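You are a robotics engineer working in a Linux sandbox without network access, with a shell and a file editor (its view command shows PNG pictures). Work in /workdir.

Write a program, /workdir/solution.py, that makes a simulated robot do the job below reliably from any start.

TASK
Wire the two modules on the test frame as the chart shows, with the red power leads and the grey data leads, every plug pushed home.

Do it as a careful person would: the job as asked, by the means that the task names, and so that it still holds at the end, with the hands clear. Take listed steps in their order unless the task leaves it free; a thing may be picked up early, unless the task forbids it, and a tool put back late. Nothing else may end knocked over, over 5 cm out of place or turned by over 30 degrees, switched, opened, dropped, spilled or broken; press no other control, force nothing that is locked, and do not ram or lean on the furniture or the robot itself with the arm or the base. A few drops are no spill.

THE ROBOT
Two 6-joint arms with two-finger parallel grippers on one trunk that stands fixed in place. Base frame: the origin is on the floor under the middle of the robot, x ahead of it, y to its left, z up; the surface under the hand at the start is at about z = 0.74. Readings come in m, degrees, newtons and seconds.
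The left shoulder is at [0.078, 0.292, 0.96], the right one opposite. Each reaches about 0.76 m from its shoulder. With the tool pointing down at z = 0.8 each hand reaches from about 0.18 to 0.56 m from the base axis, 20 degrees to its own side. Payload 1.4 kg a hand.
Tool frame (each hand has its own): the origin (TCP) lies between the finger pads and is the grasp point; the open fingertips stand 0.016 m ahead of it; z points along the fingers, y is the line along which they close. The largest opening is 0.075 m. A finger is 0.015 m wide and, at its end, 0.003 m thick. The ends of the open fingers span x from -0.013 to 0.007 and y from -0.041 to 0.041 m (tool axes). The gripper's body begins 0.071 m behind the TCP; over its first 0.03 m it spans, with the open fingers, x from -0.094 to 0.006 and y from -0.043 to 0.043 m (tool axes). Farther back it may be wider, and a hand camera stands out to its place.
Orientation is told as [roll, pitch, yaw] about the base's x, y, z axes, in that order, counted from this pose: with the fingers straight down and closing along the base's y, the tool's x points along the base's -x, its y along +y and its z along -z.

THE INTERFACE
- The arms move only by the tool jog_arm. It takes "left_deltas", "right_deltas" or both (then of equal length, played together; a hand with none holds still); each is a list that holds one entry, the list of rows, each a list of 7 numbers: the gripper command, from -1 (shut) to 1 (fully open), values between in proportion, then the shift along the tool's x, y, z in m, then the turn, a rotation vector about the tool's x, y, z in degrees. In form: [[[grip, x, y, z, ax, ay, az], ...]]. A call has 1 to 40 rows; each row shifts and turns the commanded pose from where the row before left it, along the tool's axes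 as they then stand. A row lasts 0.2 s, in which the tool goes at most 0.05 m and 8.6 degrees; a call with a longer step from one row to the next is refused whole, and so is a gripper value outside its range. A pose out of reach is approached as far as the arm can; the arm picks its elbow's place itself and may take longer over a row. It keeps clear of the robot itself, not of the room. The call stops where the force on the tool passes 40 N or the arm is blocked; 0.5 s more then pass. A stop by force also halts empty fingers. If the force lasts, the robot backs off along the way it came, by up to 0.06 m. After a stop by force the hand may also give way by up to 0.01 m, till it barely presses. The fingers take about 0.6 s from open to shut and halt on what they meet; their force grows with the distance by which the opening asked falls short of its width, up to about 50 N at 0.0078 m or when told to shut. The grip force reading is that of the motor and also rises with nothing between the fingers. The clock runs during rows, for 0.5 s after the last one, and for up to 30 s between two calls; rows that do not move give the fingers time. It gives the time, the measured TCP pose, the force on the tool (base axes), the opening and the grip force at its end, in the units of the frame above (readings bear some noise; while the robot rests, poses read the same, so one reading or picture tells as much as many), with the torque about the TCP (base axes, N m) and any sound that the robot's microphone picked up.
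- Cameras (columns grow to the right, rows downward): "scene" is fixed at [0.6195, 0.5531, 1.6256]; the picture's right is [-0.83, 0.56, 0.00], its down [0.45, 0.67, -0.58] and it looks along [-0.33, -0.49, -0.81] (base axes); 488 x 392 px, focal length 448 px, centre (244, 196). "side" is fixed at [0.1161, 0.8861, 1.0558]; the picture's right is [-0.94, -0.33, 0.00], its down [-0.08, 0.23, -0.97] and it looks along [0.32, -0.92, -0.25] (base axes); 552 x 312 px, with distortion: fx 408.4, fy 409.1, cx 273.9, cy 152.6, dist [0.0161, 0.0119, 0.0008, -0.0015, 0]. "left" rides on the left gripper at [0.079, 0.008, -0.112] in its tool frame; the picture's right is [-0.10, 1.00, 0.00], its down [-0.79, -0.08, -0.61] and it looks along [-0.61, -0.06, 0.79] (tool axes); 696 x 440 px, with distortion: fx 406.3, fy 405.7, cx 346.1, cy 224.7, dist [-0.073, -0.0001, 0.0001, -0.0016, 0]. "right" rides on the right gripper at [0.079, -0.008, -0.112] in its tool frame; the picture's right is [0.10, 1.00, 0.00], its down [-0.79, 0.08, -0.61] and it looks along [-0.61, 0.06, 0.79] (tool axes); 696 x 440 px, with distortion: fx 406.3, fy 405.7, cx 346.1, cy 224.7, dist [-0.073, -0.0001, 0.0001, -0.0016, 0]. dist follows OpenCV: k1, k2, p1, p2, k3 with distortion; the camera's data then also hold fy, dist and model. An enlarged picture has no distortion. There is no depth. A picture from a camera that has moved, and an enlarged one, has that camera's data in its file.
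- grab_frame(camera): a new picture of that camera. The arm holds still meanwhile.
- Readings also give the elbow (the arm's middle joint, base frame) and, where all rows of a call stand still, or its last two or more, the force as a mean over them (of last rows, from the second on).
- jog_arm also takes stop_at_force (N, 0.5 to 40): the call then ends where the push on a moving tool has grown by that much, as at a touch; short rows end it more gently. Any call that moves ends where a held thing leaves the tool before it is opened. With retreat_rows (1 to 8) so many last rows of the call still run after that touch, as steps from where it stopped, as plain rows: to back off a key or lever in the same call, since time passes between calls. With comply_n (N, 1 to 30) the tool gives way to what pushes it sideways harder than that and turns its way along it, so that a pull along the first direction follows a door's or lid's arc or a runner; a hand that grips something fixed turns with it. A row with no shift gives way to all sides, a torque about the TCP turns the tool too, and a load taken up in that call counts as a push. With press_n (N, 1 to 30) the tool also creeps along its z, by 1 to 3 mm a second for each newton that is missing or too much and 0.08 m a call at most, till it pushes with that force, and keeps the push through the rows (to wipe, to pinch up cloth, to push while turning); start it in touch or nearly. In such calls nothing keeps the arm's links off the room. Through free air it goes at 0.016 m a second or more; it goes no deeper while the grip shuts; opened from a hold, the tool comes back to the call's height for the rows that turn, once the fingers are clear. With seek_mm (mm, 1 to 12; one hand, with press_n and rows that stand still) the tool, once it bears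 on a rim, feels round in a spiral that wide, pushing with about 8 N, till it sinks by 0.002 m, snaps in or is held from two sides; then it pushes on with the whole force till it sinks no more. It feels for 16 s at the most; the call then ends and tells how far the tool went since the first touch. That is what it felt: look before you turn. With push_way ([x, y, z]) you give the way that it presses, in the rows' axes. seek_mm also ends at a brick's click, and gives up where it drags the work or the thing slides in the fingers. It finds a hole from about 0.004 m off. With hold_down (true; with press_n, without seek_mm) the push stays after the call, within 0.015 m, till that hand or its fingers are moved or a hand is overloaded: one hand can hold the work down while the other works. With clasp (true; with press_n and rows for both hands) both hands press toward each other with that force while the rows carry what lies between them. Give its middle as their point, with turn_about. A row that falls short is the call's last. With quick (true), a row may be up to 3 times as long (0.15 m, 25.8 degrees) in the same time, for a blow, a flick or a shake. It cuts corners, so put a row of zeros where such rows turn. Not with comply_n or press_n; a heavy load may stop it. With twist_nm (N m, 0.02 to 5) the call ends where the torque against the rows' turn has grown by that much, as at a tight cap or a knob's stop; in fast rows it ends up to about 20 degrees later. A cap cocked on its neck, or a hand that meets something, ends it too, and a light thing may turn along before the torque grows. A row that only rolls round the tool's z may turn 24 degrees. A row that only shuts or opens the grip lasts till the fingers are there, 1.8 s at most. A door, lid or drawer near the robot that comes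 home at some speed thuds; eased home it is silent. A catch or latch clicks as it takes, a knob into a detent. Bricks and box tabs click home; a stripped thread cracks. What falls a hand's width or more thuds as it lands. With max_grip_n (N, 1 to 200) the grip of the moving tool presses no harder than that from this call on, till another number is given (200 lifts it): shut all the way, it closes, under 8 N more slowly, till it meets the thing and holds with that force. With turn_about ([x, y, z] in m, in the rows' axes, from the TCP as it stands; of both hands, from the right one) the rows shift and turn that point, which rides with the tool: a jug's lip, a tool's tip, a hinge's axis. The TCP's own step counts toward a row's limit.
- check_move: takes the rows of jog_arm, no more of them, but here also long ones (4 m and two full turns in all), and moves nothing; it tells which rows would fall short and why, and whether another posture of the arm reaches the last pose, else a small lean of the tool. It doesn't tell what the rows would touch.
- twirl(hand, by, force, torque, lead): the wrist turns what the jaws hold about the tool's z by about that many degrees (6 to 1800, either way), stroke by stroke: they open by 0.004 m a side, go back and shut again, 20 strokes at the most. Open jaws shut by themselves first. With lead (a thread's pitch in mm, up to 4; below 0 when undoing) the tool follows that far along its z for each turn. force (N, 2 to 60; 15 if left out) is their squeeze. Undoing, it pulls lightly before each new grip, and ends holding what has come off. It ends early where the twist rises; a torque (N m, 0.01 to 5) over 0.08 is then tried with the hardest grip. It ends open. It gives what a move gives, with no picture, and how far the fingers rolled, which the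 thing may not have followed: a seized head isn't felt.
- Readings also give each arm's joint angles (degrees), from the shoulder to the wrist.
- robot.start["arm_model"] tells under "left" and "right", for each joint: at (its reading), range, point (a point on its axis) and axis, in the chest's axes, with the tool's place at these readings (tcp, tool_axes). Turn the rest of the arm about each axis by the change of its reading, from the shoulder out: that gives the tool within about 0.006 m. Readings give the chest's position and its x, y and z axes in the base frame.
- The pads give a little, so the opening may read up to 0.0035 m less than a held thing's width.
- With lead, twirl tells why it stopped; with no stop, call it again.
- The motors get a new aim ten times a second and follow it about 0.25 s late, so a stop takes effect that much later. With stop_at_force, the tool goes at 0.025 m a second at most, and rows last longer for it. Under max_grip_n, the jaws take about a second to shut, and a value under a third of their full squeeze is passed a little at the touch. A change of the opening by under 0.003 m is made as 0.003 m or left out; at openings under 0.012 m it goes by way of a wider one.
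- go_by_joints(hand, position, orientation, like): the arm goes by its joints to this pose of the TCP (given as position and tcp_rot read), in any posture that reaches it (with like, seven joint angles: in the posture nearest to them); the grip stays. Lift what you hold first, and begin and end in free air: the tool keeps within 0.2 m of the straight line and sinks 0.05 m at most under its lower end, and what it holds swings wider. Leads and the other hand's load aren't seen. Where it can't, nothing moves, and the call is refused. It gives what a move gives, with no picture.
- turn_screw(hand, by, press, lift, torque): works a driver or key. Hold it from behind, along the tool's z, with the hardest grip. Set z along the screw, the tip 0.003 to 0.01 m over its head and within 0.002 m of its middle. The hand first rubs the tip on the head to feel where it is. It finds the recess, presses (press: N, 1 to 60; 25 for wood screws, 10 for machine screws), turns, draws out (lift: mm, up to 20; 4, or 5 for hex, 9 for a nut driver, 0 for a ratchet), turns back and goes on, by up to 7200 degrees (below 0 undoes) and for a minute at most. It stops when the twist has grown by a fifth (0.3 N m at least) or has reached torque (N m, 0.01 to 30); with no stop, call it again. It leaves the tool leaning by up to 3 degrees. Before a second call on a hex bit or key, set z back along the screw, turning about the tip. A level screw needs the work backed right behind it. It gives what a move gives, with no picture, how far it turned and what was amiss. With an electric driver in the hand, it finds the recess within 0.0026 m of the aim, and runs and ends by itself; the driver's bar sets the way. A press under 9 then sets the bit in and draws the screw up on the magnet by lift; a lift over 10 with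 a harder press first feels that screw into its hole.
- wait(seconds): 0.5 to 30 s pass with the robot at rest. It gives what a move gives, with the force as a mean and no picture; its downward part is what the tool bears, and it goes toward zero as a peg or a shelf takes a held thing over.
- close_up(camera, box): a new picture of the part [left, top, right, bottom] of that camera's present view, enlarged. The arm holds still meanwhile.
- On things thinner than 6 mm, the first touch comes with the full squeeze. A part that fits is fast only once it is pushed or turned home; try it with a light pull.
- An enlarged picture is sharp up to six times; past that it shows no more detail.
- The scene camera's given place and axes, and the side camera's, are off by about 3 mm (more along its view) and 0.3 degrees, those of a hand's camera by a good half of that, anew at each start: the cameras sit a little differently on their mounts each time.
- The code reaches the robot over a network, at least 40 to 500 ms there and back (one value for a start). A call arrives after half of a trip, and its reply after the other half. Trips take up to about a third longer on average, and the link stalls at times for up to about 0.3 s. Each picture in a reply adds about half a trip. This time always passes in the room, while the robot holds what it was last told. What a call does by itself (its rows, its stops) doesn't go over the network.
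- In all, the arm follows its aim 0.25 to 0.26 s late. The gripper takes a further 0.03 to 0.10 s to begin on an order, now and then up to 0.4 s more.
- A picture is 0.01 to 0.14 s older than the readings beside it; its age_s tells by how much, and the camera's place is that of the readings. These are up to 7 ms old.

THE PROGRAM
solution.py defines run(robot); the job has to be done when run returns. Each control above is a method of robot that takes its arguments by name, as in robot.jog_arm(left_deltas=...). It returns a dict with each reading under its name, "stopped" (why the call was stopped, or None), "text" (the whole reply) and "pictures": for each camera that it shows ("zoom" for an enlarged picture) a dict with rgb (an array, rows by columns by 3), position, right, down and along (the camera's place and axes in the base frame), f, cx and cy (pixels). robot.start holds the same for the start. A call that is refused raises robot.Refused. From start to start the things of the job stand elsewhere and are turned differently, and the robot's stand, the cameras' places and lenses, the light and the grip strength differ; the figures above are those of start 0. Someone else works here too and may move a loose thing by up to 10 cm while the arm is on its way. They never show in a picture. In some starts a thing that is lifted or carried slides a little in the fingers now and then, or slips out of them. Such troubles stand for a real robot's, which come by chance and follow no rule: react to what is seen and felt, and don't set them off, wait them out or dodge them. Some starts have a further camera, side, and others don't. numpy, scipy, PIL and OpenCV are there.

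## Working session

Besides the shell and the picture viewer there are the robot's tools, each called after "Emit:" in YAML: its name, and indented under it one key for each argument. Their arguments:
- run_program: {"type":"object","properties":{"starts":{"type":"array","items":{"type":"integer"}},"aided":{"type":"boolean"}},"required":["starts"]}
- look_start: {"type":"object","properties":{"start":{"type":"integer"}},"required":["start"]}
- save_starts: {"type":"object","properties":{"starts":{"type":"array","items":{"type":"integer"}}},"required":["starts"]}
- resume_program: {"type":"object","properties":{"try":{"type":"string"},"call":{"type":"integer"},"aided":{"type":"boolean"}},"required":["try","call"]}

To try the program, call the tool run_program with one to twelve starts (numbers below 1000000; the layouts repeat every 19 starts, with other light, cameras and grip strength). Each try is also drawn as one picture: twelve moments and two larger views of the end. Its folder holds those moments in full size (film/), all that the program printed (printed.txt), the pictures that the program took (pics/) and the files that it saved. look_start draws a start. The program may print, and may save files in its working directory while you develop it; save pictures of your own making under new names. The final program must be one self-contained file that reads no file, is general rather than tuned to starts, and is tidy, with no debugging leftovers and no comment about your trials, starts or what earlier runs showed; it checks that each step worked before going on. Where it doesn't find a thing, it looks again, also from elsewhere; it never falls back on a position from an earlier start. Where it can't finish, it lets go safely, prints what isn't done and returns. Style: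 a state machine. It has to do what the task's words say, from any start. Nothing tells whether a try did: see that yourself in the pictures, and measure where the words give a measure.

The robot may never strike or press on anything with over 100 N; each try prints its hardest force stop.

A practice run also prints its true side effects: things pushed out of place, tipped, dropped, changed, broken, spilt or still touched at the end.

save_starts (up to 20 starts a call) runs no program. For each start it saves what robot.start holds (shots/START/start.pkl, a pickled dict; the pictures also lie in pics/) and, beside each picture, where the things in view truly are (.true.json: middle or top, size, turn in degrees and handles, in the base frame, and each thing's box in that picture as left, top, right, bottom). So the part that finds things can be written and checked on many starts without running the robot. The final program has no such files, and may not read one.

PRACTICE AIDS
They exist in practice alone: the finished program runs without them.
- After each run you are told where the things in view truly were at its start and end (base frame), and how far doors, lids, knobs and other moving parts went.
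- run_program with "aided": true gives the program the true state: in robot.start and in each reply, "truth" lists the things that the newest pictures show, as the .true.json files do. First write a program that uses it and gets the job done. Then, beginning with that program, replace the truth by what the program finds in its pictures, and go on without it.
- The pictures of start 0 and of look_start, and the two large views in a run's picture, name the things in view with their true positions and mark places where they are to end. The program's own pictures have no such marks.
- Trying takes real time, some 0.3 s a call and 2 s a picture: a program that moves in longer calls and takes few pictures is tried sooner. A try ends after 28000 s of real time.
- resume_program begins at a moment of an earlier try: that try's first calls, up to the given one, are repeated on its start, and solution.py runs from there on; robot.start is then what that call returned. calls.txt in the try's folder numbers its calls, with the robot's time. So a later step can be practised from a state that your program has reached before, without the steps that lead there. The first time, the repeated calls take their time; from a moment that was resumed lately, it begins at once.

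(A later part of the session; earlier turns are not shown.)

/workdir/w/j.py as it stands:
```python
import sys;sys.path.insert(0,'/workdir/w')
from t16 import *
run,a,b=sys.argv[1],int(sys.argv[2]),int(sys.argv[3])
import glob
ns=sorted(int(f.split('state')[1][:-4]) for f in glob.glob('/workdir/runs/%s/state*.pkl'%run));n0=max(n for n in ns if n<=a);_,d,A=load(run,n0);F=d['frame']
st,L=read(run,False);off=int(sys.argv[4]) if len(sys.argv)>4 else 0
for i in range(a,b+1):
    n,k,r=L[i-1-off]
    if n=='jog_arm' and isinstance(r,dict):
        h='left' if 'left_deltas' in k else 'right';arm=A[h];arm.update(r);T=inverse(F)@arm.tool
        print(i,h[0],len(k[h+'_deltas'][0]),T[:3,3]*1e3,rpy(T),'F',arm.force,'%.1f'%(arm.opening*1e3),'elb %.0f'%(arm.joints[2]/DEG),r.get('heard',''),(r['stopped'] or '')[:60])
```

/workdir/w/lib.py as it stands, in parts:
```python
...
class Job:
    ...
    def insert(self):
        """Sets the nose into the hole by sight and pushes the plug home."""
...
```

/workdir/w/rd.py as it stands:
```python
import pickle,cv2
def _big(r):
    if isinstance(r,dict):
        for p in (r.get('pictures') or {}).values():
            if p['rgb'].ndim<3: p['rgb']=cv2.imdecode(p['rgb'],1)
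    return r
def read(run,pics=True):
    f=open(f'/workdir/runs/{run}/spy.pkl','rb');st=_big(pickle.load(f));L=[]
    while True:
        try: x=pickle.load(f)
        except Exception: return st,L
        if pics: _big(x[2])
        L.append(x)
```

```bash
cd /workdir; python3 w/j.py 051_start66 281 303; python3 - <<'E'
import sys;sys.path.insert(0,'/workdir/w')
from t16 import *
st,L=read('051_start66',False)
for i in (288,289,300,301,943,944,945):
    n,k,r=L[i-1]
    if isinstance(r,dict): print(i,[l for l in r['text'].split('\n') if 'reach' in l or 'stop' in l],r.get('left_joint angles'))
E
w/m 4 0.55 runs/051_start66/v{230,234,245,248,251,253,287,291,305s,331s,648s,981s}.jpg 2>&1 | tail -1
```

```text
281 l 10 [-30.4 122.6 109.8] [  0.1 -29.6   0.6] F [ 2.2 -1.2  0. ] 19.0 elb 137  
284 l 3 [-41.9 123.3  89.8] [ -0.1 -30.    1. ] F [ 4.2 -2.7 -1.4] 19.0 elb 141  
286 l 3 [-18.9 122.3  95.5] [ -0.4 -30.    0.9] F [-2.5  2.4 -0.5] 19.0 elb 137  
288 l 7 [-25.3 123.2  79.7] [  0.2 -33.3  -0.1] F [ 0.5  0.5 -0.2] 19.0 elb 142  
289 l 12 [-25.3 123.2  79.7] [  0.3 -33.3  -0.1] F [0.  0.6 1.6] 19.0 elb 142  
290 l 2 [-20.1 120.2  97.5] [ -0.3 -34.8   0.3] F [ 3.2 -2.8 -1. ] 19.0 elb 140  
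292 l 4 [-20.7 120.7 109.2] [ -0.4 -35.    0.4] F [ 1.6  0.1 -2.3] 19.0 elb 139  
293 l 3 [-29.5 123.2 105.1] [  0.  -34.2   0.1] F [0.5 1.1 1.6] 19.0 elb 141  
296 l 3 [-41.5 123.5  83.8] [  0.  -34.   -0.5] F [-0.1  0.8  1.4] 19.0 elb 145  
298 l 3 [-19.  121.9  90.6] [ -0.3 -34.3   0. ] F [-2.1  4.1  0.7] 19.0 elb 141  
300 l 6 [-23.5 123.3  77.6] [  0.7 -31.6  -0. ] F [ 0.  -0.8  1.8] 19.0 elb 141  
301 l 12 [-23.1 123.5  73.9] [  0.3 -31.3   0.3] F [-1.  -0.5  0.3] 19.0 elb 141  
302 l 2 [-18.8 121.   85.7] [ -0.8 -32.1   0.8] F [ 0.1 -1.3 -1.3] 19.0 elb 140  
288 ['stops so far: 3, the hardest at 45 N'] [48.1, 3.5, 0.0, 142.5, 7.2, 113.9, 44.3]
289 ["left hand out of reach, approached as far as the arm can: row 1 (row 1: the arm would meet the robot's body; short by 0.004 m and 0.0 degrees)", 'stops so far: 3, the hardest at 45 N'] [48.1, 3.5, 0.0, 142.5, 7.2, 113.9, 44.3]
300 ['stops so far: 3, the hardest at 45 N'] [47.2, 5.0, 0.0, 140.8, 8.7, 112.8, 44.1]
301 ["left hand out of reach, approached as far as the arm can: row 2 (row 2: the arm would meet the robot's body; short by 0.004 m and 0.0 degrees)", 'stops so far: 3, the hardest at 45 N'] [46.8, 5.6, 0.0, 141.2, 7.6, 112.3, 44.0]
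943 [] None
944 ['stops so far: 3, the hardest at 45 N'] [59.3, 14.9, 0.0, 120.9, 18.7, 120.3, 54.1]
945 ['stops so far: 3, the hardest at 45 N'] [60.6, 13.6, 0.0, 121.7, 20.3, 120.9, 55.3]
```

View /workdir/w/a.png

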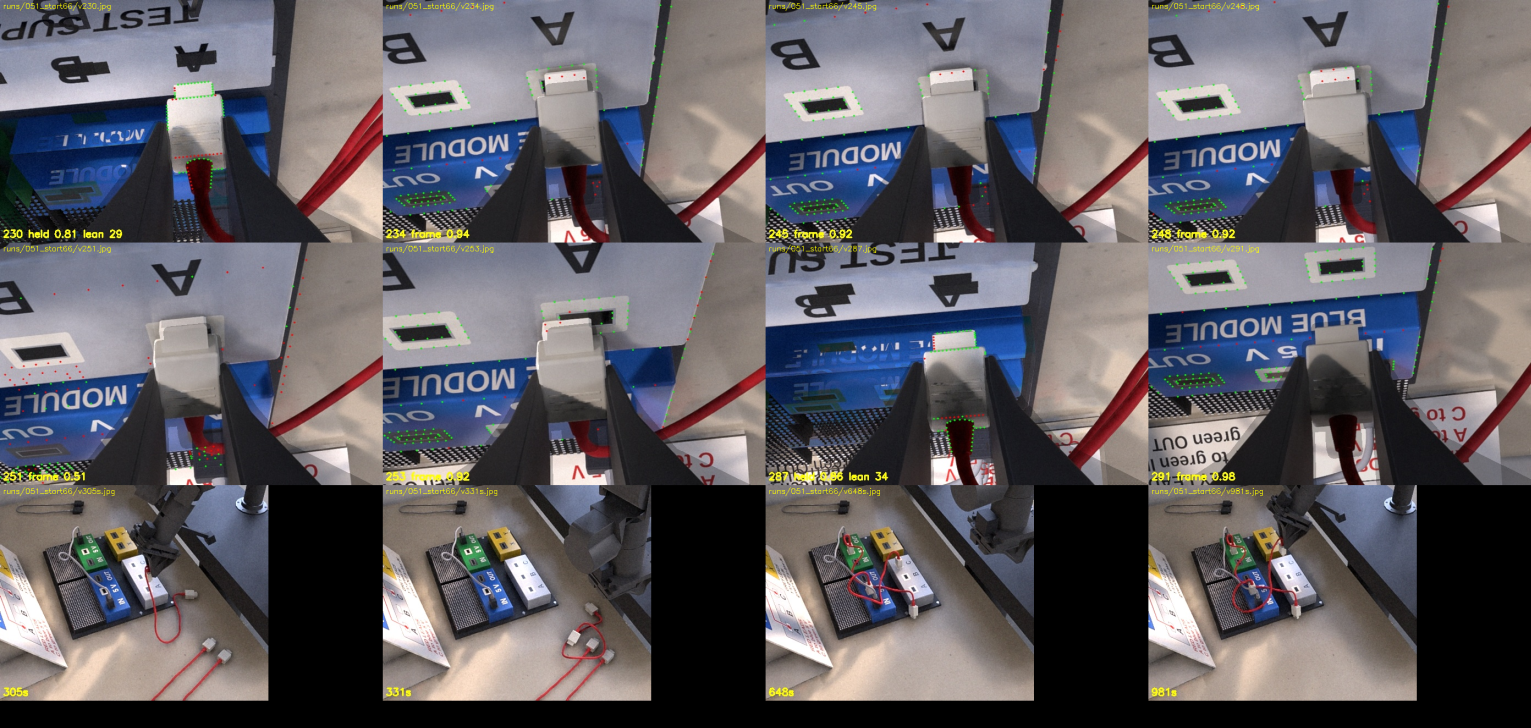

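```bash
cd /workdir && wc -l src/* && cat src/10_base.py src/20_shapes.py src/30_view.py
```

```text
   89 src/10_base.py
  195 src/20_shapes.py
  183 src/30_view.py
  136 src/40_arm.py
   92 src/50_rig.py
   68 src/60_sight.py
  304 src/70_plugs.py
   79 src/80_find.py
  603 src/90_job.py
 1749 total
import functools
import itertools

import cv2
import numpy as np
from scipy.spatial.distance import cdist
from scipy.spatial.transform import Rotation

MM = 1e-3
DEG = np.pi / 180
X, Y, Z = np.eye(3)
TABLE_Z = 0.74
HANDS = ("left", "right")
SIDE = {"left": 1, "right": -1}


# ---------------------------------------------------------------- poses (4 x 4 matrices)

def skew(v):
    return np.array([[0, -v[2], v[1]], [v[2], 0, -v[0]], [-v[1], v[0], 0]])


def turn(vector):
    """Rotation matrix of a rotation vector."""
    angle = np.linalg.norm(vector)
    if angle < 1e-12:
        return np.eye(3)
    k = skew(vector / angle)
    return np.eye(3) + np.sin(angle) * k + (1 - np.cos(angle)) * k @ k


def pose(rotation=np.eye(3), place=(0, 0, 0)):
    result = np.eye(4)
    result[:3, :3], result[:3, 3] = rotation, place
    return result


def shift(x, y, z):
    return pose(place=(x, y, z))


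def inverse(t):
    return pose(t[:3, :3].T, -t[:3, :3].T @ t[:3, 3])


def apply(t, points):
    return np.asarray(points) @ t[:3, :3].T + t[:3, 3]


def from_step(step):
    """Pose of a step: a rotation vector, then a shift."""
    return pose(turn(step[:3]), step[3:])


def step_between(a, b):
    """The step from pose a to pose b, in a's axes."""
    t = inverse(a) @ b
    return np.r_[Rotation.from_matrix(t[:3, :3]).as_rotvec(), t[:3, 3]]


def gap(a, b):
    """Distance and angle between two poses."""
    step = step_between(a, b)
    return np.linalg.norm(step[3:]), np.linalg.norm(step[:3])


def adjoint(t):
    """Carries small steps from the axes of t to those that t is given in."""
    r = t[:3, :3]
    return np.block([[r, np.zeros((3, 3))], [skew(t[:3, 3]) @ r, r]])


def between(a, b, part):
    return a @ from_step(step_between(a, b) * part)


def spread(degrees, millimetres):
    """Covariance of a step with these standard deviations."""
    return np.diag(np.r_[np.ones(3) * degrees * DEG, np.ones(3) * millimetres * MM] ** 2)


def unit(vectors):
    return vectors / (np.linalg.norm(vectors, axis=-1, keepdims=True) + 1e-12)


def tool_axes(roll, pitch, yaw):
    return Rotation.from_euler("xyz", [roll, pitch, yaw], degrees=True).as_matrix() @ np.diag([-1.0, 1, -1])


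# ---------------------------------------------------------------- the things' shapes (mm)

# The test frame's axes: origin on the table under the middle of the near row of sockets,
# x towards the modules, y to the left.
BOXES = {  # x from, x to, y from, y to, top
    "supply": (-40, 22, -5, 155, 40),
    "sender": (-40, 22, -152.5, -37.5, 34),
    "blue": (60, 122, 7, 157, 36),
    "green": (60, 122, -157, -7, 36),
}
PLATE = (-57, 205, -168, 168, 6)
PANELS = (122, 198, -157, 157, 20)
# The robot's own platform, which overhangs the table, and the shoulders on it.
ROBOT_AXES = shift(0, 0, TABLE_Z + 70 * MM)
PLATFORM = (-300, 168, -450, 450, 42)
SHOULDERS = [(0, 122, y - 35, y + 35, 195) for y in (-292, 292)]
SOCKETS = {  # kind, place
    "A": ("power", (0, 123, 40)),
    "B": ("power", (0, 75, 40)),
    "C": ("power", (0, 27, 40)),
    "X": ("data", (0, -69, 34)),
    "Y": ("data", (0, -121, 34)),
    "blue IN": ("data", (100, 130, 36)),
    "blue 5 V": ("power", (100, 82, 36)),
    "blue OUT": ("data", (100, 34, 36)),
    "green IN": ("data", (100, -34, 36)),
    "green 5 V": ("power", (100, -82, 36)),
    "green OUT": ("data", (100, -130, 36)),
}
# A plug's axes: origin in the middle of its body, y across its width, z along its nose.
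BODY = {"power": np.array([6.5, 10, 12]), "data": np.array([6.5, 13, 12])}  # half sizes
NOSE = {"power": np.array([3.25, 7, 4]), "data": np.array([3.0, 10, 4])}
NOSE_MIDDLE = np.array([0, 0, 16])
BODY_ROUNDING, NOSE_ROUNDING = 1.25, 0.35
BOOT_RADII, BOOT_LENGTH = (4.5, 3.0), 10


def edge_points(start, end, outward, contrast, weight, spacing):
    """Points along an edge. Columns: place (m), direction, outward normal, contrast, weight.

    The contrast is 1 where the outer side is brighter, -1 where it is darker, 0 if unknown.
    """
    start, end = np.array(start, float), np.array(end, float)
    count = max(2, round(np.linalg.norm(end - start) / spacing))
    places = start + np.outer((np.arange(count) + 0.5) / count, end - start)
    return np.c_[places * MM, np.tile([*unit(end - start), *outward, contrast, weight], (count, 1))]


def rectangle_points(x0, x1, y0, y1, z, contrast, weight, corner, spacing):
    sides = [((x0, y0 + corner), (x0, y1 - corner), -X), ((x1, y0 + corner), (x1, y1 - corner), X),
             ((x0 + corner, y0), (x1 - corner, y0), -Y), ((x0 + corner, y1), (x1 - corner, y1), Y)]
    return np.vstack([edge_points((*a, z), (*b, z), out, contrast, weight, spacing) for a, b, out in sides])


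def frame_outline():
    parts = []
    for kind, (x, y, z) in SOCKETS.values():
        if kind == "power":
            parts.append(rectangle_points(x - 9.05, x + 9.05, y - 12.05, y + 12.05, z, -1, 1, 2, 4))
            parts.append(rectangle_points(x - 3.7, x + 3.7, y - 7.6, y + 7.6, z, 1, 0.3, 1, 4))
        else:
            parts.append(rectangle_points(x - 9, x + 9, y - 15, y + 15, z, 1 if x == 0 else 0, 1, 2, 4))
            parts.append(rectangle_points(x - 3.2, x + 3.2, y - 10.3, y + 10.3, z, 1, 0.3, 1, 4))
    for x0, x1, y0, y1, z in BOXES.values():
        parts.append(rectangle_points(x0, x1 - 0.6, y0 + 0.3, y1 - 0.3, z, 0, 0.15, 4, 9))
    plate = rectangle_points(*PLATE, 1, 0.15, 4, 9)
    return np.vstack(parts + [plate[plate[:, 0] < 0.1]])


FRAME_OUTLINE = frame_outline()


def finger_outline(opening):
    """Edges of both finger tips as the hand's camera sees them, in the tool's axes."""
    corners = [((-16.8, 0.4, 5.2), (-7.7, 0.4, 15.1), -Y), ((-4.9, 0.3, 16.3), (2.1, 0.3, 16.5), -Y),
               ((5.4, 0.5, 15.0), (5.8, 2.5, 15.3), Z), ((5.0, 3.7, 12.7), (4.1, 8.5, -10.5), Y),
               ((4.8, 9.7, -14.8), (5.4, 14.2, -27.2), Y)]
    parts = []
    for side in (-1, 1):
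        for a, b, outward in corners:
            ends = [(np.array(p) + (0, opening / 2 / MM, 0)) * (1, side, 1) for p in (a, b)]
            parts.append(edge_points(*ends, outward * (1, side, 1), 0, 1, 1.5))
    return np.vstack(parts)


def hidden_by_box(eye, points, low, high):
    """For each point, whether the box lies between it and the eye."""
    sight = points - eye
    sight[np.abs(sight) < 1e-9] = 1e-9
    a, b = (low - eye) / sight, (high - eye) / sight
    enters, leaves = np.minimum(a, b).max(-1), np.maximum(a, b).min(-1)
    return (enters < leaves) & (enters < 1) & (leaves > 0)


def box_edges(middle, half, rounding, spacing):
    """Points on a rounded box's twelve edges, with their directions and their two faces' normals."""
    rows, inner = [], half - rounding
    for axis, u, v in itertools.product(range(3), (-1, 1), (-1, 1)):
        along, first, second = np.eye(3)[axis], u * np.eye(3)[axis - 1], v * np.eye(3)[axis - 2]
        count = max(2, round(2 * inner[axis] / spacing))
        for s in ((np.arange(count) + 0.5) / count * 2 - 1) * (inner[axis] - 0.4):
            rows.append([middle + s * along + (first + second) * inner, along, first, second])
    return np.array(rows)


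def box_outline(edges, rounding, eye):
    """The edges of a rounded box that face the eye: place, direction, normal, and whether on its rim."""
    places, along, first, second = edges.transpose(1, 0, 2)
    facing = [((eye - places) * face).sum(1) for face in (first, second)]
    rim = facing[0] * facing[1] <= 0
    normal = unit(np.cross(places - eye, along))
    normal *= np.sign((normal * (first + second)).sum(1) + 1e-9)[:, None]
    places = places + rounding * np.where(rim[:, None], normal, unit(first + second))
    crease = np.minimum(*facing) > 0.2 * np.linalg.norm(eye)
    return np.c_[places, along, normal, rim][rim | crease]


def boot_outline(eye):
    """The sides of the cable's boot and the far half of its foot, as box_outline gives them."""
    toward = unit(eye * (1, 1, 0))
    side, rows = np.cross(Z, toward), []
    for sign, part in itertools.product((-1, 1), np.linspace(0.1, 0.9, 7)):
        radius = BOOT_RADII[0] + part * (BOOT_RADII[1] - BOOT_RADII[0])
        rows.append([*(sign * radius * side - Z * (12 + part * BOOT_LENGTH)), *Z, *(sign * side), 1])
    if eye[2] < -0.25 * np.linalg.norm(eye):
        for angle in np.linspace(-1.1, 1.1, 7):
            outward = np.cos(angle) * toward + np.sin(angle) * side
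            rows.append([*(BOOT_RADII[0] * outward - Z * 12), *np.cross(Z, outward), *outward, 1])
    return np.array(rows)


def box_corners(x0, x1, y0, y1, z0, z1):
    return np.array(list(itertools.product((x0, x1), (y0, y1), (z0, z1))), float) * MM


class Shape:
    """A plug's shape. Edgewise, it is turned a quarter round its nose, so that y lies across its thickness."""

    def __init__(self, kind, edgewise):
        order = [1, 0, 2] if edgewise else [0, 1, 2]
        self.kind, self.edgewise = kind, edgewise
        self.body, self.nose = BODY[kind][order], NOSE[kind][order]
        self.width = 2 * self.body[1] * MM
        self.hinge = self.body * (1, 0, -1) * MM  # the corner about which it turns in a light grip
        self.body_edges = box_edges(np.zeros(3), self.body, BODY_ROUNDING, 1.3)
        self.nose_edges = box_edges(NOSE_MIDDLE, self.nose, NOSE_ROUNDING, 1.3)
        signs = box_corners(-1, 1, -1, 1, -1, 1)
        self.hulls = [signs * self.body, signs * self.nose + NOSE_MIDDLE * MM, box_corners(-4, 4, -4, 4, -22, -12)]
        self.corners = np.vstack(self.hulls[:2])
        self.skin = np.vstack([self.corners, self.body_edges[::4, 0] * MM])

    def outline(self, eye, contrast=0):
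        """The plug's edges as seen from a point given in its own axes; the contrast is that of its rim."""
        eye, body, nose = eye / MM, self.body, self.nose
        shell = box_outline(self.body_edges, BODY_ROUNDING, eye)
        shell = shell[~hidden_by_box(eye, shell[:, :3], np.array([-4, -4, -24]), np.array([4, 4, -12.5]))]
        shell = shell[~hidden_by_box(eye, shell[:, :3], NOSE_MIDDLE - nose, NOSE_MIDDLE + nose)]
        tip = box_outline(self.nose_edges, NOSE_ROUNDING, eye)
        rest = np.vstack([tip[tip[:, 2] > 13], boot_outline(eye)])
        points = np.vstack([shell, rest[~hidden_by_box(eye, rest[:, :3], 0.3 - body, body - 0.3)]])
        rim = points[:, 9]
        return np.c_[points[:, :3] * MM, points[:, 3:9], contrast * rim * (points[:, 2] > -11.9), 0.25 + 0.75 * rim]


SHAPES = {(kind, edgewise): Shape(kind, edgewise) for kind in BODY for edgewise in (False, True)}

# The hand, in the tool's axes. A finger is given by levels: z, x from, x to, thickness.
FINGER = np.array([(16, -6, 5, 3.2), (5, -16.8, 5.2, 5.7), (-10, -26, 5.5, 9), (-28, -45, 6, 15), (-53, -93, 7, 38),
                   (-72, -94, 7, 42)])
PALM, CAMERA, WRIST = (-94, 8, -85, 85, -95, -68), (52, 106, -30, 30, -140, -92), (-82, -4, -40, 40, -240, -95)


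def finger_level(level, opening, side):
    z, back, front, thickness = level * MM
    return np.array([(x, side * (opening / 2 + out), z) for x in (back, front) for out in (0, thickness)])


def gripper_hulls(opening):
    """Convex parts of the fingers and the palm."""
    return [box_corners(*PALM)] + [np.vstack([finger_level(level, opening, side) for level in pair])
                                   for side in (-1, 1) for pair in zip(FINGER, FINGER[1:])]


@functools.lru_cache
def hand_points(opening):
    """Points all over the hand, close enough together to stand for it."""
    points = []
    for z, side in itertools.product(np.arange(16, -72, -2.0), (-1, 1)):
        level = np.array([np.interp(-z, -FINGER[:, 0], column) for column in FINGER.T])
        a, b, c, d = finger_level(level, opening, side)
        points += [np.linspace(a, b, 4), np.linspace(b, d, 9), c[None]]
    for x0, x1, y0, y1, z0, z1 in (PALM, CAMERA, WRIST):
        grid = itertools.product(np.linspace(x0, x1, 7), np.linspace(y0, y1, 9), np.linspace(z0, z1, 4))
        points.append(np.array(list(grid)) * MM)
    return np.vstack(points)
# ---------------------------------------------------------------- pictures and edge fitting

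def given_camera_pose(picture):
    u, _, vt = np.linalg.svd(np.array([picture["right"], picture["down"], picture["along"]], float).T)
    return pose(u @ vt, picture["position"])


def sample(image, pixels):
    """Interpolates an image at an array of pixel places."""
    grid = (pixels - 0.5).astype(np.float32).reshape(len(pixels), -1, 2)
    values = cv2.remap(image, grid[..., 0], grid[..., 1], cv2.INTER_LINEAR, borderMode=cv2.BORDER_REPLICATE)
    return values.reshape(pixels.shape[:-1] + image.shape[2:])


class View:
    """A picture with its lens and the best known pose of its camera."""

    def __init__(self, picture, camera_pose=None):
        self.rgb = np.asarray(picture["rgb"], np.float32)
        self.height, self.width = self.rgb.shape[:2]
        self.pose = given_camera_pose(picture) if camera_pose is None else camera_pose
        self.focal = np.array([picture["f"], picture.get("fy", picture["f"])], float)
        self.centre = np.array([picture["cx"], picture["cy"]], float)
        self.distortion = np.array(picture.get("dist", np.zeros(5)), float)
        self.blocked = np.zeros((self.height, self.width), np.float32)

    @property
    def eye(self):
        return self.pose[:3, 3]

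    def depth(self, points):
        return (np.asarray(points) - self.eye) @ self.pose[:3, 2]

    def project(self, points):
        local = (np.asarray(points) - self.eye) @ self.pose[:3, :3]
        flat = local[..., :2] / np.maximum(local[..., 2:], 1e-3)
        if self.distortion.any():
            k1, k2, p1, p2, k3 = self.distortion
            x, y = flat[..., 0], flat[..., 1]
            r = np.minimum(x * x + y * y, 2.0)
            gain = 1 + r * (k1 + r * (k2 + r * k3))
            flat = np.stack([x * gain + 2 * p1 * x * y + p2 * (r + 2 * x * x),
                             y * gain + 2 * p2 * x * y + p1 * (r + 2 * y * y)], -1)
        return flat * self.focal + self.centre

    def rays(self, pixels):
        lens = np.array([[self.focal[0], 0, self.centre[0]], [0, self.focal[1], self.centre[1]], [0, 0, 1]])
        flat = cv2.undistortPoints(np.array(pixels, float).reshape(-1, 1, 2), lens, self.distortion)[:, 0]
        return unit(np.c_[flat, np.ones(len(flat))] @ self.pose[:3, :3].T)

    def shows(self, points, margin=2):
        """Which points lie in the picture and clear of what is known to block it."""
        pixels = self.project(points)
        inside = (pixels > margin).all(-1) & (pixels < (self.width - margin, self.height - margin)).all(-1)
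        if self.eye[0] < PLATFORM[1] * MM:
            inside &= ~hidden_by_box(self.eye, points, *apply(ROBOT_AXES, box_corners(*PLATFORM[:4], 0, PLATFORM[4])[::7]))
        return inside & (self.depth(points) > 0.03) & (sample(self.blocked, pixels) < 0.5)

    def block(self, points, margin=0):
        """Marks the convex hull of these points as not to be looked at."""
        hull = cv2.convexHull(np.clip(self.project(points), -9000, 9000).astype(np.int32))
        cv2.fillConvexPoly(self.blocked, hull, 1.0)
        if margin:
            cv2.polylines(self.blocked, [hull], True, 1.0, int(2 * margin))

    def box_round(self, points):
        """A part of the picture, of the picture's shape, that holds these points."""
        pixels, size = self.project(points), np.array([self.width, self.height])
        half = size / 2 * np.clip((np.ptp(pixels, axis=0) / size).max(), 1 / 6, 1)
        middle = np.clip((pixels.min(0) + pixels.max(0)) / 2, half, size - half)
        return [round(float(value)) for value in (*(middle - half), *(middle + half))]

    def from_above(self, low, high, z, step):
        """The picture laid on a level rectangle (rows along x), which cells it shows, and their places."""
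        x, y = np.meshgrid(*(np.arange(a, b, step) for a, b in zip(low, high)), indexing="ij")
        places = np.dstack([x, y, np.full_like(x, z)])
        return sample(self.rgb, self.project(places)), self.shows(places), places

    def outline_in_picture(self, outline, where):
        """The outline's shown points, their pixels, and their normals and tangents (per mm) there."""
        outline = outline[self.shows(apply(where, outline[:, :3]))]
        pixels = self.project(apply(where, outline[:, :3]))
        tangents = self.project(apply(where, outline[:, :3] + outline[:, 3:6] * MM)) - pixels
        outward = self.project(apply(where, outline[:, :3] + outline[:, 6:9] * MM)) - pixels
        normals = unit(tangents[:, ::-1] * (-1, 1))
        return outline, pixels, normals * np.sign((normals * outward).sum(1))[:, None], tangents

    def find_edges(self, pixels, normals, tangents, contrast, reach):
        """Offset along each normal to the likeliest edge within reach, and whether there is one."""
        offsets = np.arange(-reach - 1.5, reach + 1.51, 0.5)
        sideways = np.linspace(-0.8, 0.8, 7)
        grid = (pixels[:, None, None] + offsets[:, None, None] * normals[:, None, None]
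                + sideways[:, None] * tangents[:, None, None])
        profile = sample(self.rgb, grid).mean(2)
        profile = (profile[:, :-2] + profile[:, 1:-1] + profile[:, 2:]) / 3
        slope, offsets = profile[:, 4:] - profile[:, :-4], offsets[3:-3]
        strength = np.linalg.norm(slope, axis=2) * (contrast[:, None] * slope.sum(2) >= 0)
        peak = (strength[:, 1:-1] >= strength[:, :-2]) & (strength[:, 1:-1] > strength[:, 2:])
        score = peak * np.sqrt(strength[:, 1:-1]) * np.exp(-(offsets[1:-1] / reach) ** 2)
        rows, best = np.arange(len(pixels)), score.argmax(1) + 1
        before, top, after = (strength[rows, best + k] for k in (-1, 0, 1))
        fine = 0.25 * (before - after) / np.minimum(before - 2 * top + after, -1e-6)
        found = (score.max(1) > 0) & (top > 2.5 + 0.03 * profile[rows, best + 2].mean(1))
        return offsets[best] + np.clip(fine, -0.5, 0.5), found


class Fit:
    """The pose at which an outline lies best on a view's edges, given a start and its covariance.

    outline(eye) gives the edge points for an eye in the thing's axes. information and pull
    describe what the picture alone says about a step from that pose; support is the share
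    of the shown edge that was found, and amount its weight.
    """

    def __init__(self, view, outline, start, covariance, reaches, expected=None, noise=1.0):
        expected = start if expected is None else expected
        prior = np.linalg.inv(covariance)
        self.pose, self.information, self.pull = start, np.zeros((6, 6)), np.zeros(6)
        self.support = self.amount = 0.0
        for reach in reaches:
            points = outline(apply(inverse(self.pose), view.eye))
            if view.shows(apply(self.pose, points[:, :3])).sum() < 8:
                self.support = self.amount = 0.0
                return
            points, pixels, normals, tangents = view.outline_in_picture(points, self.pose)
            offsets, found = view.find_edges(pixels, normals, tangents, points[:, 9], reach)
            targets = pixels + offsets[:, None] * normals
            places, width = points[:, :3], max(0.7, reach / 3)
            for _ in range(3):
                pixels = view.project(apply(self.pose, places))
                errors = ((targets - pixels) * normals).sum(1)
                slopes = np.stack([((view.project(apply(self.pose, places + 1e-5 * axis)) - pixels)
                                    * normals).sum(1) / 1e-5 for axis in np.eye(3)], 1)
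                jacobian = np.c_[np.cross(places, slopes), slopes]
                weights = found * points[:, 10] / (1 + (errors / width) ** 2) ** 2 / noise ** 2
                self.information = jacobian.T @ (jacobian * weights[:, None])
                self.pull = jacobian.T @ (weights * errors)
                step = np.linalg.solve(self.information + prior,
                                       self.pull + prior @ step_between(self.pose, expected))
                self.pose = self.pose @ from_step(step)
                self.pull = self.pull - self.information @ step
            self.points, self.agrees = points, found & (np.abs(errors) < 1.3 * width)
            self.amount = (self.agrees * points[:, 10]).sum()
            self.support = self.amount / points[:, 10].sum()
        self.covariance = np.linalg.inv(self.information + prior)


def edge_maps(view, blur, margin):
    """For each of twelve directions, how much of a clean edge across it each pixel shows (0 to 1)."""
    level = cv2.GaussianBlur(np.log(view.rgb + 12), (0, 0), blur)
    grey = level.mean(2, keepdims=True)
    level = np.dstack([grey, (level - grey) * 1.5])
    gx, gy = (cv2.Sobel(level, -1, *order) * blur / 3.2 for order in ((1, 0), (0, 1)))
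    xx, yy, xy = (gx * gx).sum(2), (gy * gy).sum(2), (gx * gy).sum(2)
    size = np.sqrt(xx + yy) + 1e-6
    weight = np.minimum(size / 0.25, 1) ** 0.7 * (1 - view.blocked) / size ** 2
    maps = [np.maximum(weight * ((xx - yy) * np.cos(angle) + 2 * xy * np.sin(angle) - 0.3 * size ** 2) / 0.7, 0)
            for angle in np.arange(12) * np.pi / 6]
    return np.pad(np.array(maps, np.float32), ((0, 0), (margin, margin), (margin, margin)))


def best_slide(view, outline, candidates, reach, blur, count=1):
    """Slides the outline, at each candidate pose, over the picture; gives the best (score, pose) pairs."""
    margin, stride = int(reach) + 2, max(1, int(blur * 1.2))
    maps = edge_maps(view, blur, margin)
    line = np.arange(-(int(reach) // stride), int(reach) // stride + 1) * stride
    slides = np.stack(np.meshgrid(line, line), -1).reshape(-1, 2)
    jumps, results = slides @ (1, maps.shape[2]), []
    for where in candidates:
        points = outline(apply(inverse(where), view.eye))
        points = points[points[:, 10] > 0.2]
        if view.shows(apply(where, points[:, :3])).sum() < 8:
            continue
        points, pixels, normals, _ = view.outline_in_picture(points, where)
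        thin = slice(None, None, 1 + len(points) // 200)
        weights, pixels, normals = points[thin, 10].astype(np.float32), pixels[thin], normals[thin]
        layers = np.round(np.arctan2(normals[:, 1], normals[:, 0]) * 12 / np.pi).astype(int) % 12
        at = np.ravel_multi_index((layers, *(pixels.astype(int) + margin).T[::-1]), maps.shape)
        scores = maps.ravel()[at + jumps[:, None]] @ weights / (weights.sum() + 10)
        best = scores.argmax()
        swing = turn(np.cross(*view.rays([pixels.mean(0), pixels.mean(0) + slides[best]])))
        results.append((scores[best], pose(swing, view.eye - swing @ view.eye) @ where))
    return sorted(results, key=lambda result: -result[0])[:count]
```

```bash
cd /workdir && cat src/40_arm.py src/50_rig.py
```

```text
# ---------------------------------------------------------------- the arms

class Arm:
    """An arm's kinematics, and the errors of its readings as learnt from pictures of the test frame.

    The errors are: joint offsets (6), sag of the joints under the hand's weight (6), a step
    of the arm's base (6) and a step of the hand (6).
    """

    JOINTS = [0, 1, 3, 4, 5, 6]
    ERROR_SPREAD = np.r_[np.array([2, 2, 2, 4, 3, 3]) * DEG, np.array([0.01, 3, 3, 12, 3, 3]) * DEG,
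                         np.full(3, 0.7 * DEG), np.full(3, 16 * MM), np.full(3, 0.25 * DEG), np.full(3, 4 * MM)]
    UNEXPLAINED = spread(0.12, 0.35)
    STIFFNESS = np.array([400, 350, 350, 15, 12.5, 12.5])  # of the joints, N m a radian
    LEAST_BEND = 42 * DEG  # of the elbow; a straighter arm doesn't follow its commands
    FLEX = 1 / 6000  # of the links, m a newton

    def __init__(self, hand, start):
        model = start["arm_model"][hand]
        chest = pose(np.array(start["chest axes"], float).T, start["chest position"])
        self.hand, self.grip = hand, 1.0
        self.rest = np.array(model["at"])[self.JOINTS] * DEG
        self.limits = np.array(model["range"])[self.JOINTS] * DEG
        self.limits[2, 0] = self.LEAST_BEND
        self.pivots = apply(chest, np.array(model["point"])[self.JOINTS])
        self.axes = unit(np.array(model["axis"], float)[self.JOINTS]) @ chest[:3, :3].T
        self.update(start)
        self.rest_pose = self.command = self.reading
        self.lens = start["pictures"][hand]
        self.given_mount = inverse(self.reading) @ given_camera_pose(self.lens)
        self.mount = self.given_mount
        self.errors, self.covariance = np.zeros(24), np.diag(self.ERROR_SPREAD ** 2)
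        self.sightings = []

    def update(self, reply):
        name = self.hand
        self.reading = pose(tool_axes(*reply[name + "_tcp_rot"]), reply[name + "_position"])
        self.joints = np.array(reply[name + "_joint angles"])[self.JOINTS] * DEG
        self.opening = reply[name + "_opening"]
        self.force = np.array(reply[name + "_ft_force"])

    def chain(self, joints):
        """The tool's pose as it would read at these joint angles, and the joints' pivots and axes."""
        rotation, offset, pivots, axes = np.eye(3), np.zeros(3), [], []
        for pivot, axis, angle in zip(self.pivots, self.axes, joints - self.rest):
            pivots.append(rotation @ pivot + offset)
            axes.append(rotation @ axis)
            swing = turn(axes[-1] * angle)
            rotation, offset = swing @ rotation, swing @ (offset - pivots[-1]) + pivots[-1]
        return pose(rotation, offset) @ self.rest_pose, np.array(pivots), np.array(axes)

    def camera_at(self, joints, reading):
        """The camera's true pose at a reading, and how a step of it (base axes) depends on the errors."""
        plain, pivots, axes = self.chain(joints)
        weights = [(apply(plain, (-0.045, 0, -0.11)), 1.0, 6), (pivots[3], 0.7, 3), (pivots[2], 0.8, 2)]
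        torques = sum(mass * (np.cross(at - pivots, -Z) * axes).sum(1) * (np.arange(6) < carriers)
                      for at, mass, carriers in weights)
        torques[1:3] -= (0.6, 0.35)
        bent, pivots, axes = self.chain(joints + self.errors[:6] + self.errors[6:12] * torques)
        hand = from_step(self.errors[12:18]) @ bent @ inverse(plain) @ reading @ from_step(self.errors[18:])
        by_joint = np.c_[axes, np.cross(pivots, axes)].T
        return hand @ self.given_mount, np.hstack([by_joint, by_joint * torques, np.eye(6), adjoint(hand)])

    def tool_at(self, joints, reading):
        return self.camera_at(joints, reading)[0] @ inverse(self.mount)

    @property
    def tool(self):
        return self.tool_at(self.joints, self.reading)

    @property
    def camera(self):
        return self.camera_at(self.joints, self.reading)[0]

    def doubt(self, thing):
        """Covariance of a fixed thing's pose, in its own axes, as this arm's camera would see it."""
        camera, jacobian = self.camera_at(self.joints, self.reading)
        jacobian, own = adjoint(inverse(thing)) @ jacobian, adjoint(inverse(thing) @ camera)
        return jacobian @ self.covariance @ jacobian.T + 4 * own @ self.UNEXPLAINED @ own.T

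    def learn(self, view, fit, frame):
        """Refits the errors with one more sighting of the test frame."""
        seen = inverse(view.pose) @ fit.pose
        own = adjoint(inverse(seen))
        soften = np.linalg.inv(np.eye(6) + fit.information @ own @ self.UNEXPLAINED @ own.T)
        self.sightings.append((self.joints, self.reading, seen, soften @ fit.information, soften @ fit.pull))
        for _ in range(3 if len(self.sightings) < 6 else 1):
            information, pull = np.diag(self.ERROR_SPREAD ** -2), -self.errors / self.ERROR_SPREAD ** 2
            for joints, reading, seen, weight, offset in self.sightings:
                camera, jacobian = self.camera_at(joints, reading)
                jacobian = adjoint(inverse(frame)) @ jacobian
                information += jacobian.T @ weight @ jacobian
                pull += jacobian.T @ (weight @ step_between(camera @ seen, frame) - offset)
            self.covariance = np.linalg.inv(information)
            self.errors = self.errors + self.covariance @ pull

    def wind_up(self, force, point):
        """How the command has to move (base axes) for the soft joints to press with a force at a point of the hand."""
        plain, pivots, axes = self.chain(self.joints)
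        torques = np.cross(axes, apply(plain, point) - pivots) @ force
        return pose(place=force * self.FLEX) @ self.chain(self.joints + torques / self.STIFFNESS)[0] @ inverse(plain)

    def solve(self, reading, joints):
        """Joint angles for a reading, and their least margin to a limit (negative: out of reach)."""
        for _ in range(30):
            now, pivots, axes = self.chain(joints)
            step = step_between(now, reading)
            error = np.r_[0.2 * now[:3, :3] @ step[:3], now[:3, :3] @ step[3:]]
            if np.linalg.norm(error) < 2e-4:
                return joints, np.minimum(joints - self.limits[:, 0], self.limits[:, 1] - joints).min()
            jacobian = np.c_[0.2 * axes, np.cross(axes, now[:3, 3] - pivots)].T
            change = np.linalg.solve(jacobian.T @ jacobian + 2e-5 * np.eye(6), jacobian.T @ error)
            joints = joints + change * min(1, 0.4 / np.abs(change).max())
        return joints, -1.0

    def aim(self, tool, joints=None):
        """The reading, joint angles and joint margin at which the tool truly has this pose."""
        joints, reading = self.rest if joints is None else joints, tool
        for _ in range(3):
            reading = reading @ inverse(self.tool_at(joints, reading)) @ tool
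            joints, margin = self.solve(reading, joints)
        return reading, joints, margin

    def eased(self, reading, joints):
        """The reading, its joint angles and margin, leaning outward where the arm or the wrist needs it."""
        for _ in range(10):
            found, margin = self.solve(reading, joints)
            stretched = margin == -1 or found[2] < self.LEAST_BEND + DEG
            excess = 4 * DEG if stretched else found[3] - (self.limits[3, 1] - 1.5 * DEG)
            if excess < 0:
                break
            axis = unit(np.cross(reading[:3, 3] - self.pivots[0], Z))
            reading = pose(turn(axis * (excess + 0.3 * DEG)) @ reading[:3, :3], reading[:3, 3])
        return reading, found, margin


# ---------------------------------------------------------------- moving and looking

STILL = np.zeros(6)


class Rig:
    """The robot's controls, in terms of true poses."""

    def __init__(self, robot):
        self.robot = robot
        self.arms = {hand: Arm(hand, robot.start) for hand in HANDS}
        self.heard = ""

    def other(self, arm):
        return self.arms[HANDS[arm.hand == "left"]]

    def jog(self, arm, steps, **options):
        """Plays the steps, in as many calls as it takes; gives why they were stopped, or None."""
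        for first in range(0, len(steps), 40):
            rows = [[arm.grip, *map(float, step[3:]), *map(float, step[:3] / DEG)] for step in steps[first:first + 40]]
            reply = self.robot.jog_arm(**{arm.hand + "_deltas": [rows]}, **options)
            self.heard += str(reply.get("heard") or "")
            for each in self.arms.values():
                each.update(reply)
            arm.command = functools.reduce(np.matmul, map(from_step, steps[first:first + 40]), arm.command)
            if reply["stopped"]:
                arm.command = arm.reading
                return reply["stopped"]
        return None

    def follow(self, arm, readings, stride, swing, **options):
        """Goes from the first of these readings through the others, by at most stride (m) and swing a row."""
        steps = []
        for here, there in zip(readings, readings[1:]):
            distance, angle = gap(here, there)
            count = int(max(1, np.ceil(distance / stride), np.ceil(angle / swing)))
            stations = [between(here, there, k / count) for k in range(count + 1)]
            steps += [step_between(a, b) for a, b in zip(stations, stations[1:])]
        return self.jog(arm, steps, **options)

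    def move(self, arm, *tools, stride=0.01, swing=5 * DEG, **options):
        """Takes the tool through these poses on straight lines."""
        readings, joints = [arm.reading], arm.joints
        for tool in tools:
            reading, joints, _ = arm.eased(arm.aim(tool, joints)[0], joints)
            readings.append(reading)
        return self.follow(arm, readings, stride, swing, **options)

    def sweep(self, arm, *tools, stride=0.03, **options):
        """Takes the tool through these poses, turning the joints evenly in between."""
        readings, joints = [arm.reading], arm.joints
        for tool in tools:
            reading, goal, margin = arm.eased(arm.aim(tool)[0], arm.rest)
            if margin < 0:
                return "out of reach"
            distance, angle = gap(readings[-1], reading)
            count = int(max(1, np.ceil(1.15 * distance / stride), np.ceil(np.abs(goal - joints).max() / (7 * DEG)),
                            np.ceil(angle / (7 * DEG))))
            readings += [arm.chain(joints + (goal - joints) * k / count)[0] for k in range(1, count + 1)]
            joints = goal
        return self.follow(arm, readings, 0.048, 8.4 * DEG, **options)

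    def press(self, arm, point, way, force):
        """Goes down by the way, presses straight down with a point of the hand, and lets up again."""
        arm.command = arm.reading
        lowered = shift(0, 0, -way) @ arm.reading
        ramp = [arm.wind_up(-Z * force * part, point) @ lowered for part in np.linspace(0, 1, 9)]
        descent = [between(arm.reading, lowered, part) for part in (0, 0.25, 0.5, 0.75)]
        if not self.follow(arm, descent + ramp, 0.02, 5 * DEG):
            self.follow(arm, [arm.command, arm.reading], 0.012, 3 * DEG)

    def set_opening(self, arm, opening, **options):
        arm.grip = float(np.clip(opening / 0.0375 - 1, -1, 1))
        return self.jog(arm, [STILL] * 3, **options)

    def picture(self, camera, box=None):
        if box is None:
            return self.robot.grab_frame(camera=camera)["pictures"][camera]
        return self.robot.close_up(camera=camera, box=box)["pictures"]["zoom"]

    def look(self, arm, points=None, blocking=True):
        """A view from this arm's camera, enlarged to the given points."""
        box = None if points is None else View(arm.lens, arm.camera).box_round(points)
        picture = self.picture(arm.hand, box)
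        arm.reading = given_camera_pose(picture) @ inverse(arm.given_mount)
        view = View(picture, arm.camera)
        if blocking:
            for hull in gripper_hulls(arm.opening):
                view.block(apply(arm.tool, hull), 3)
        return view
```

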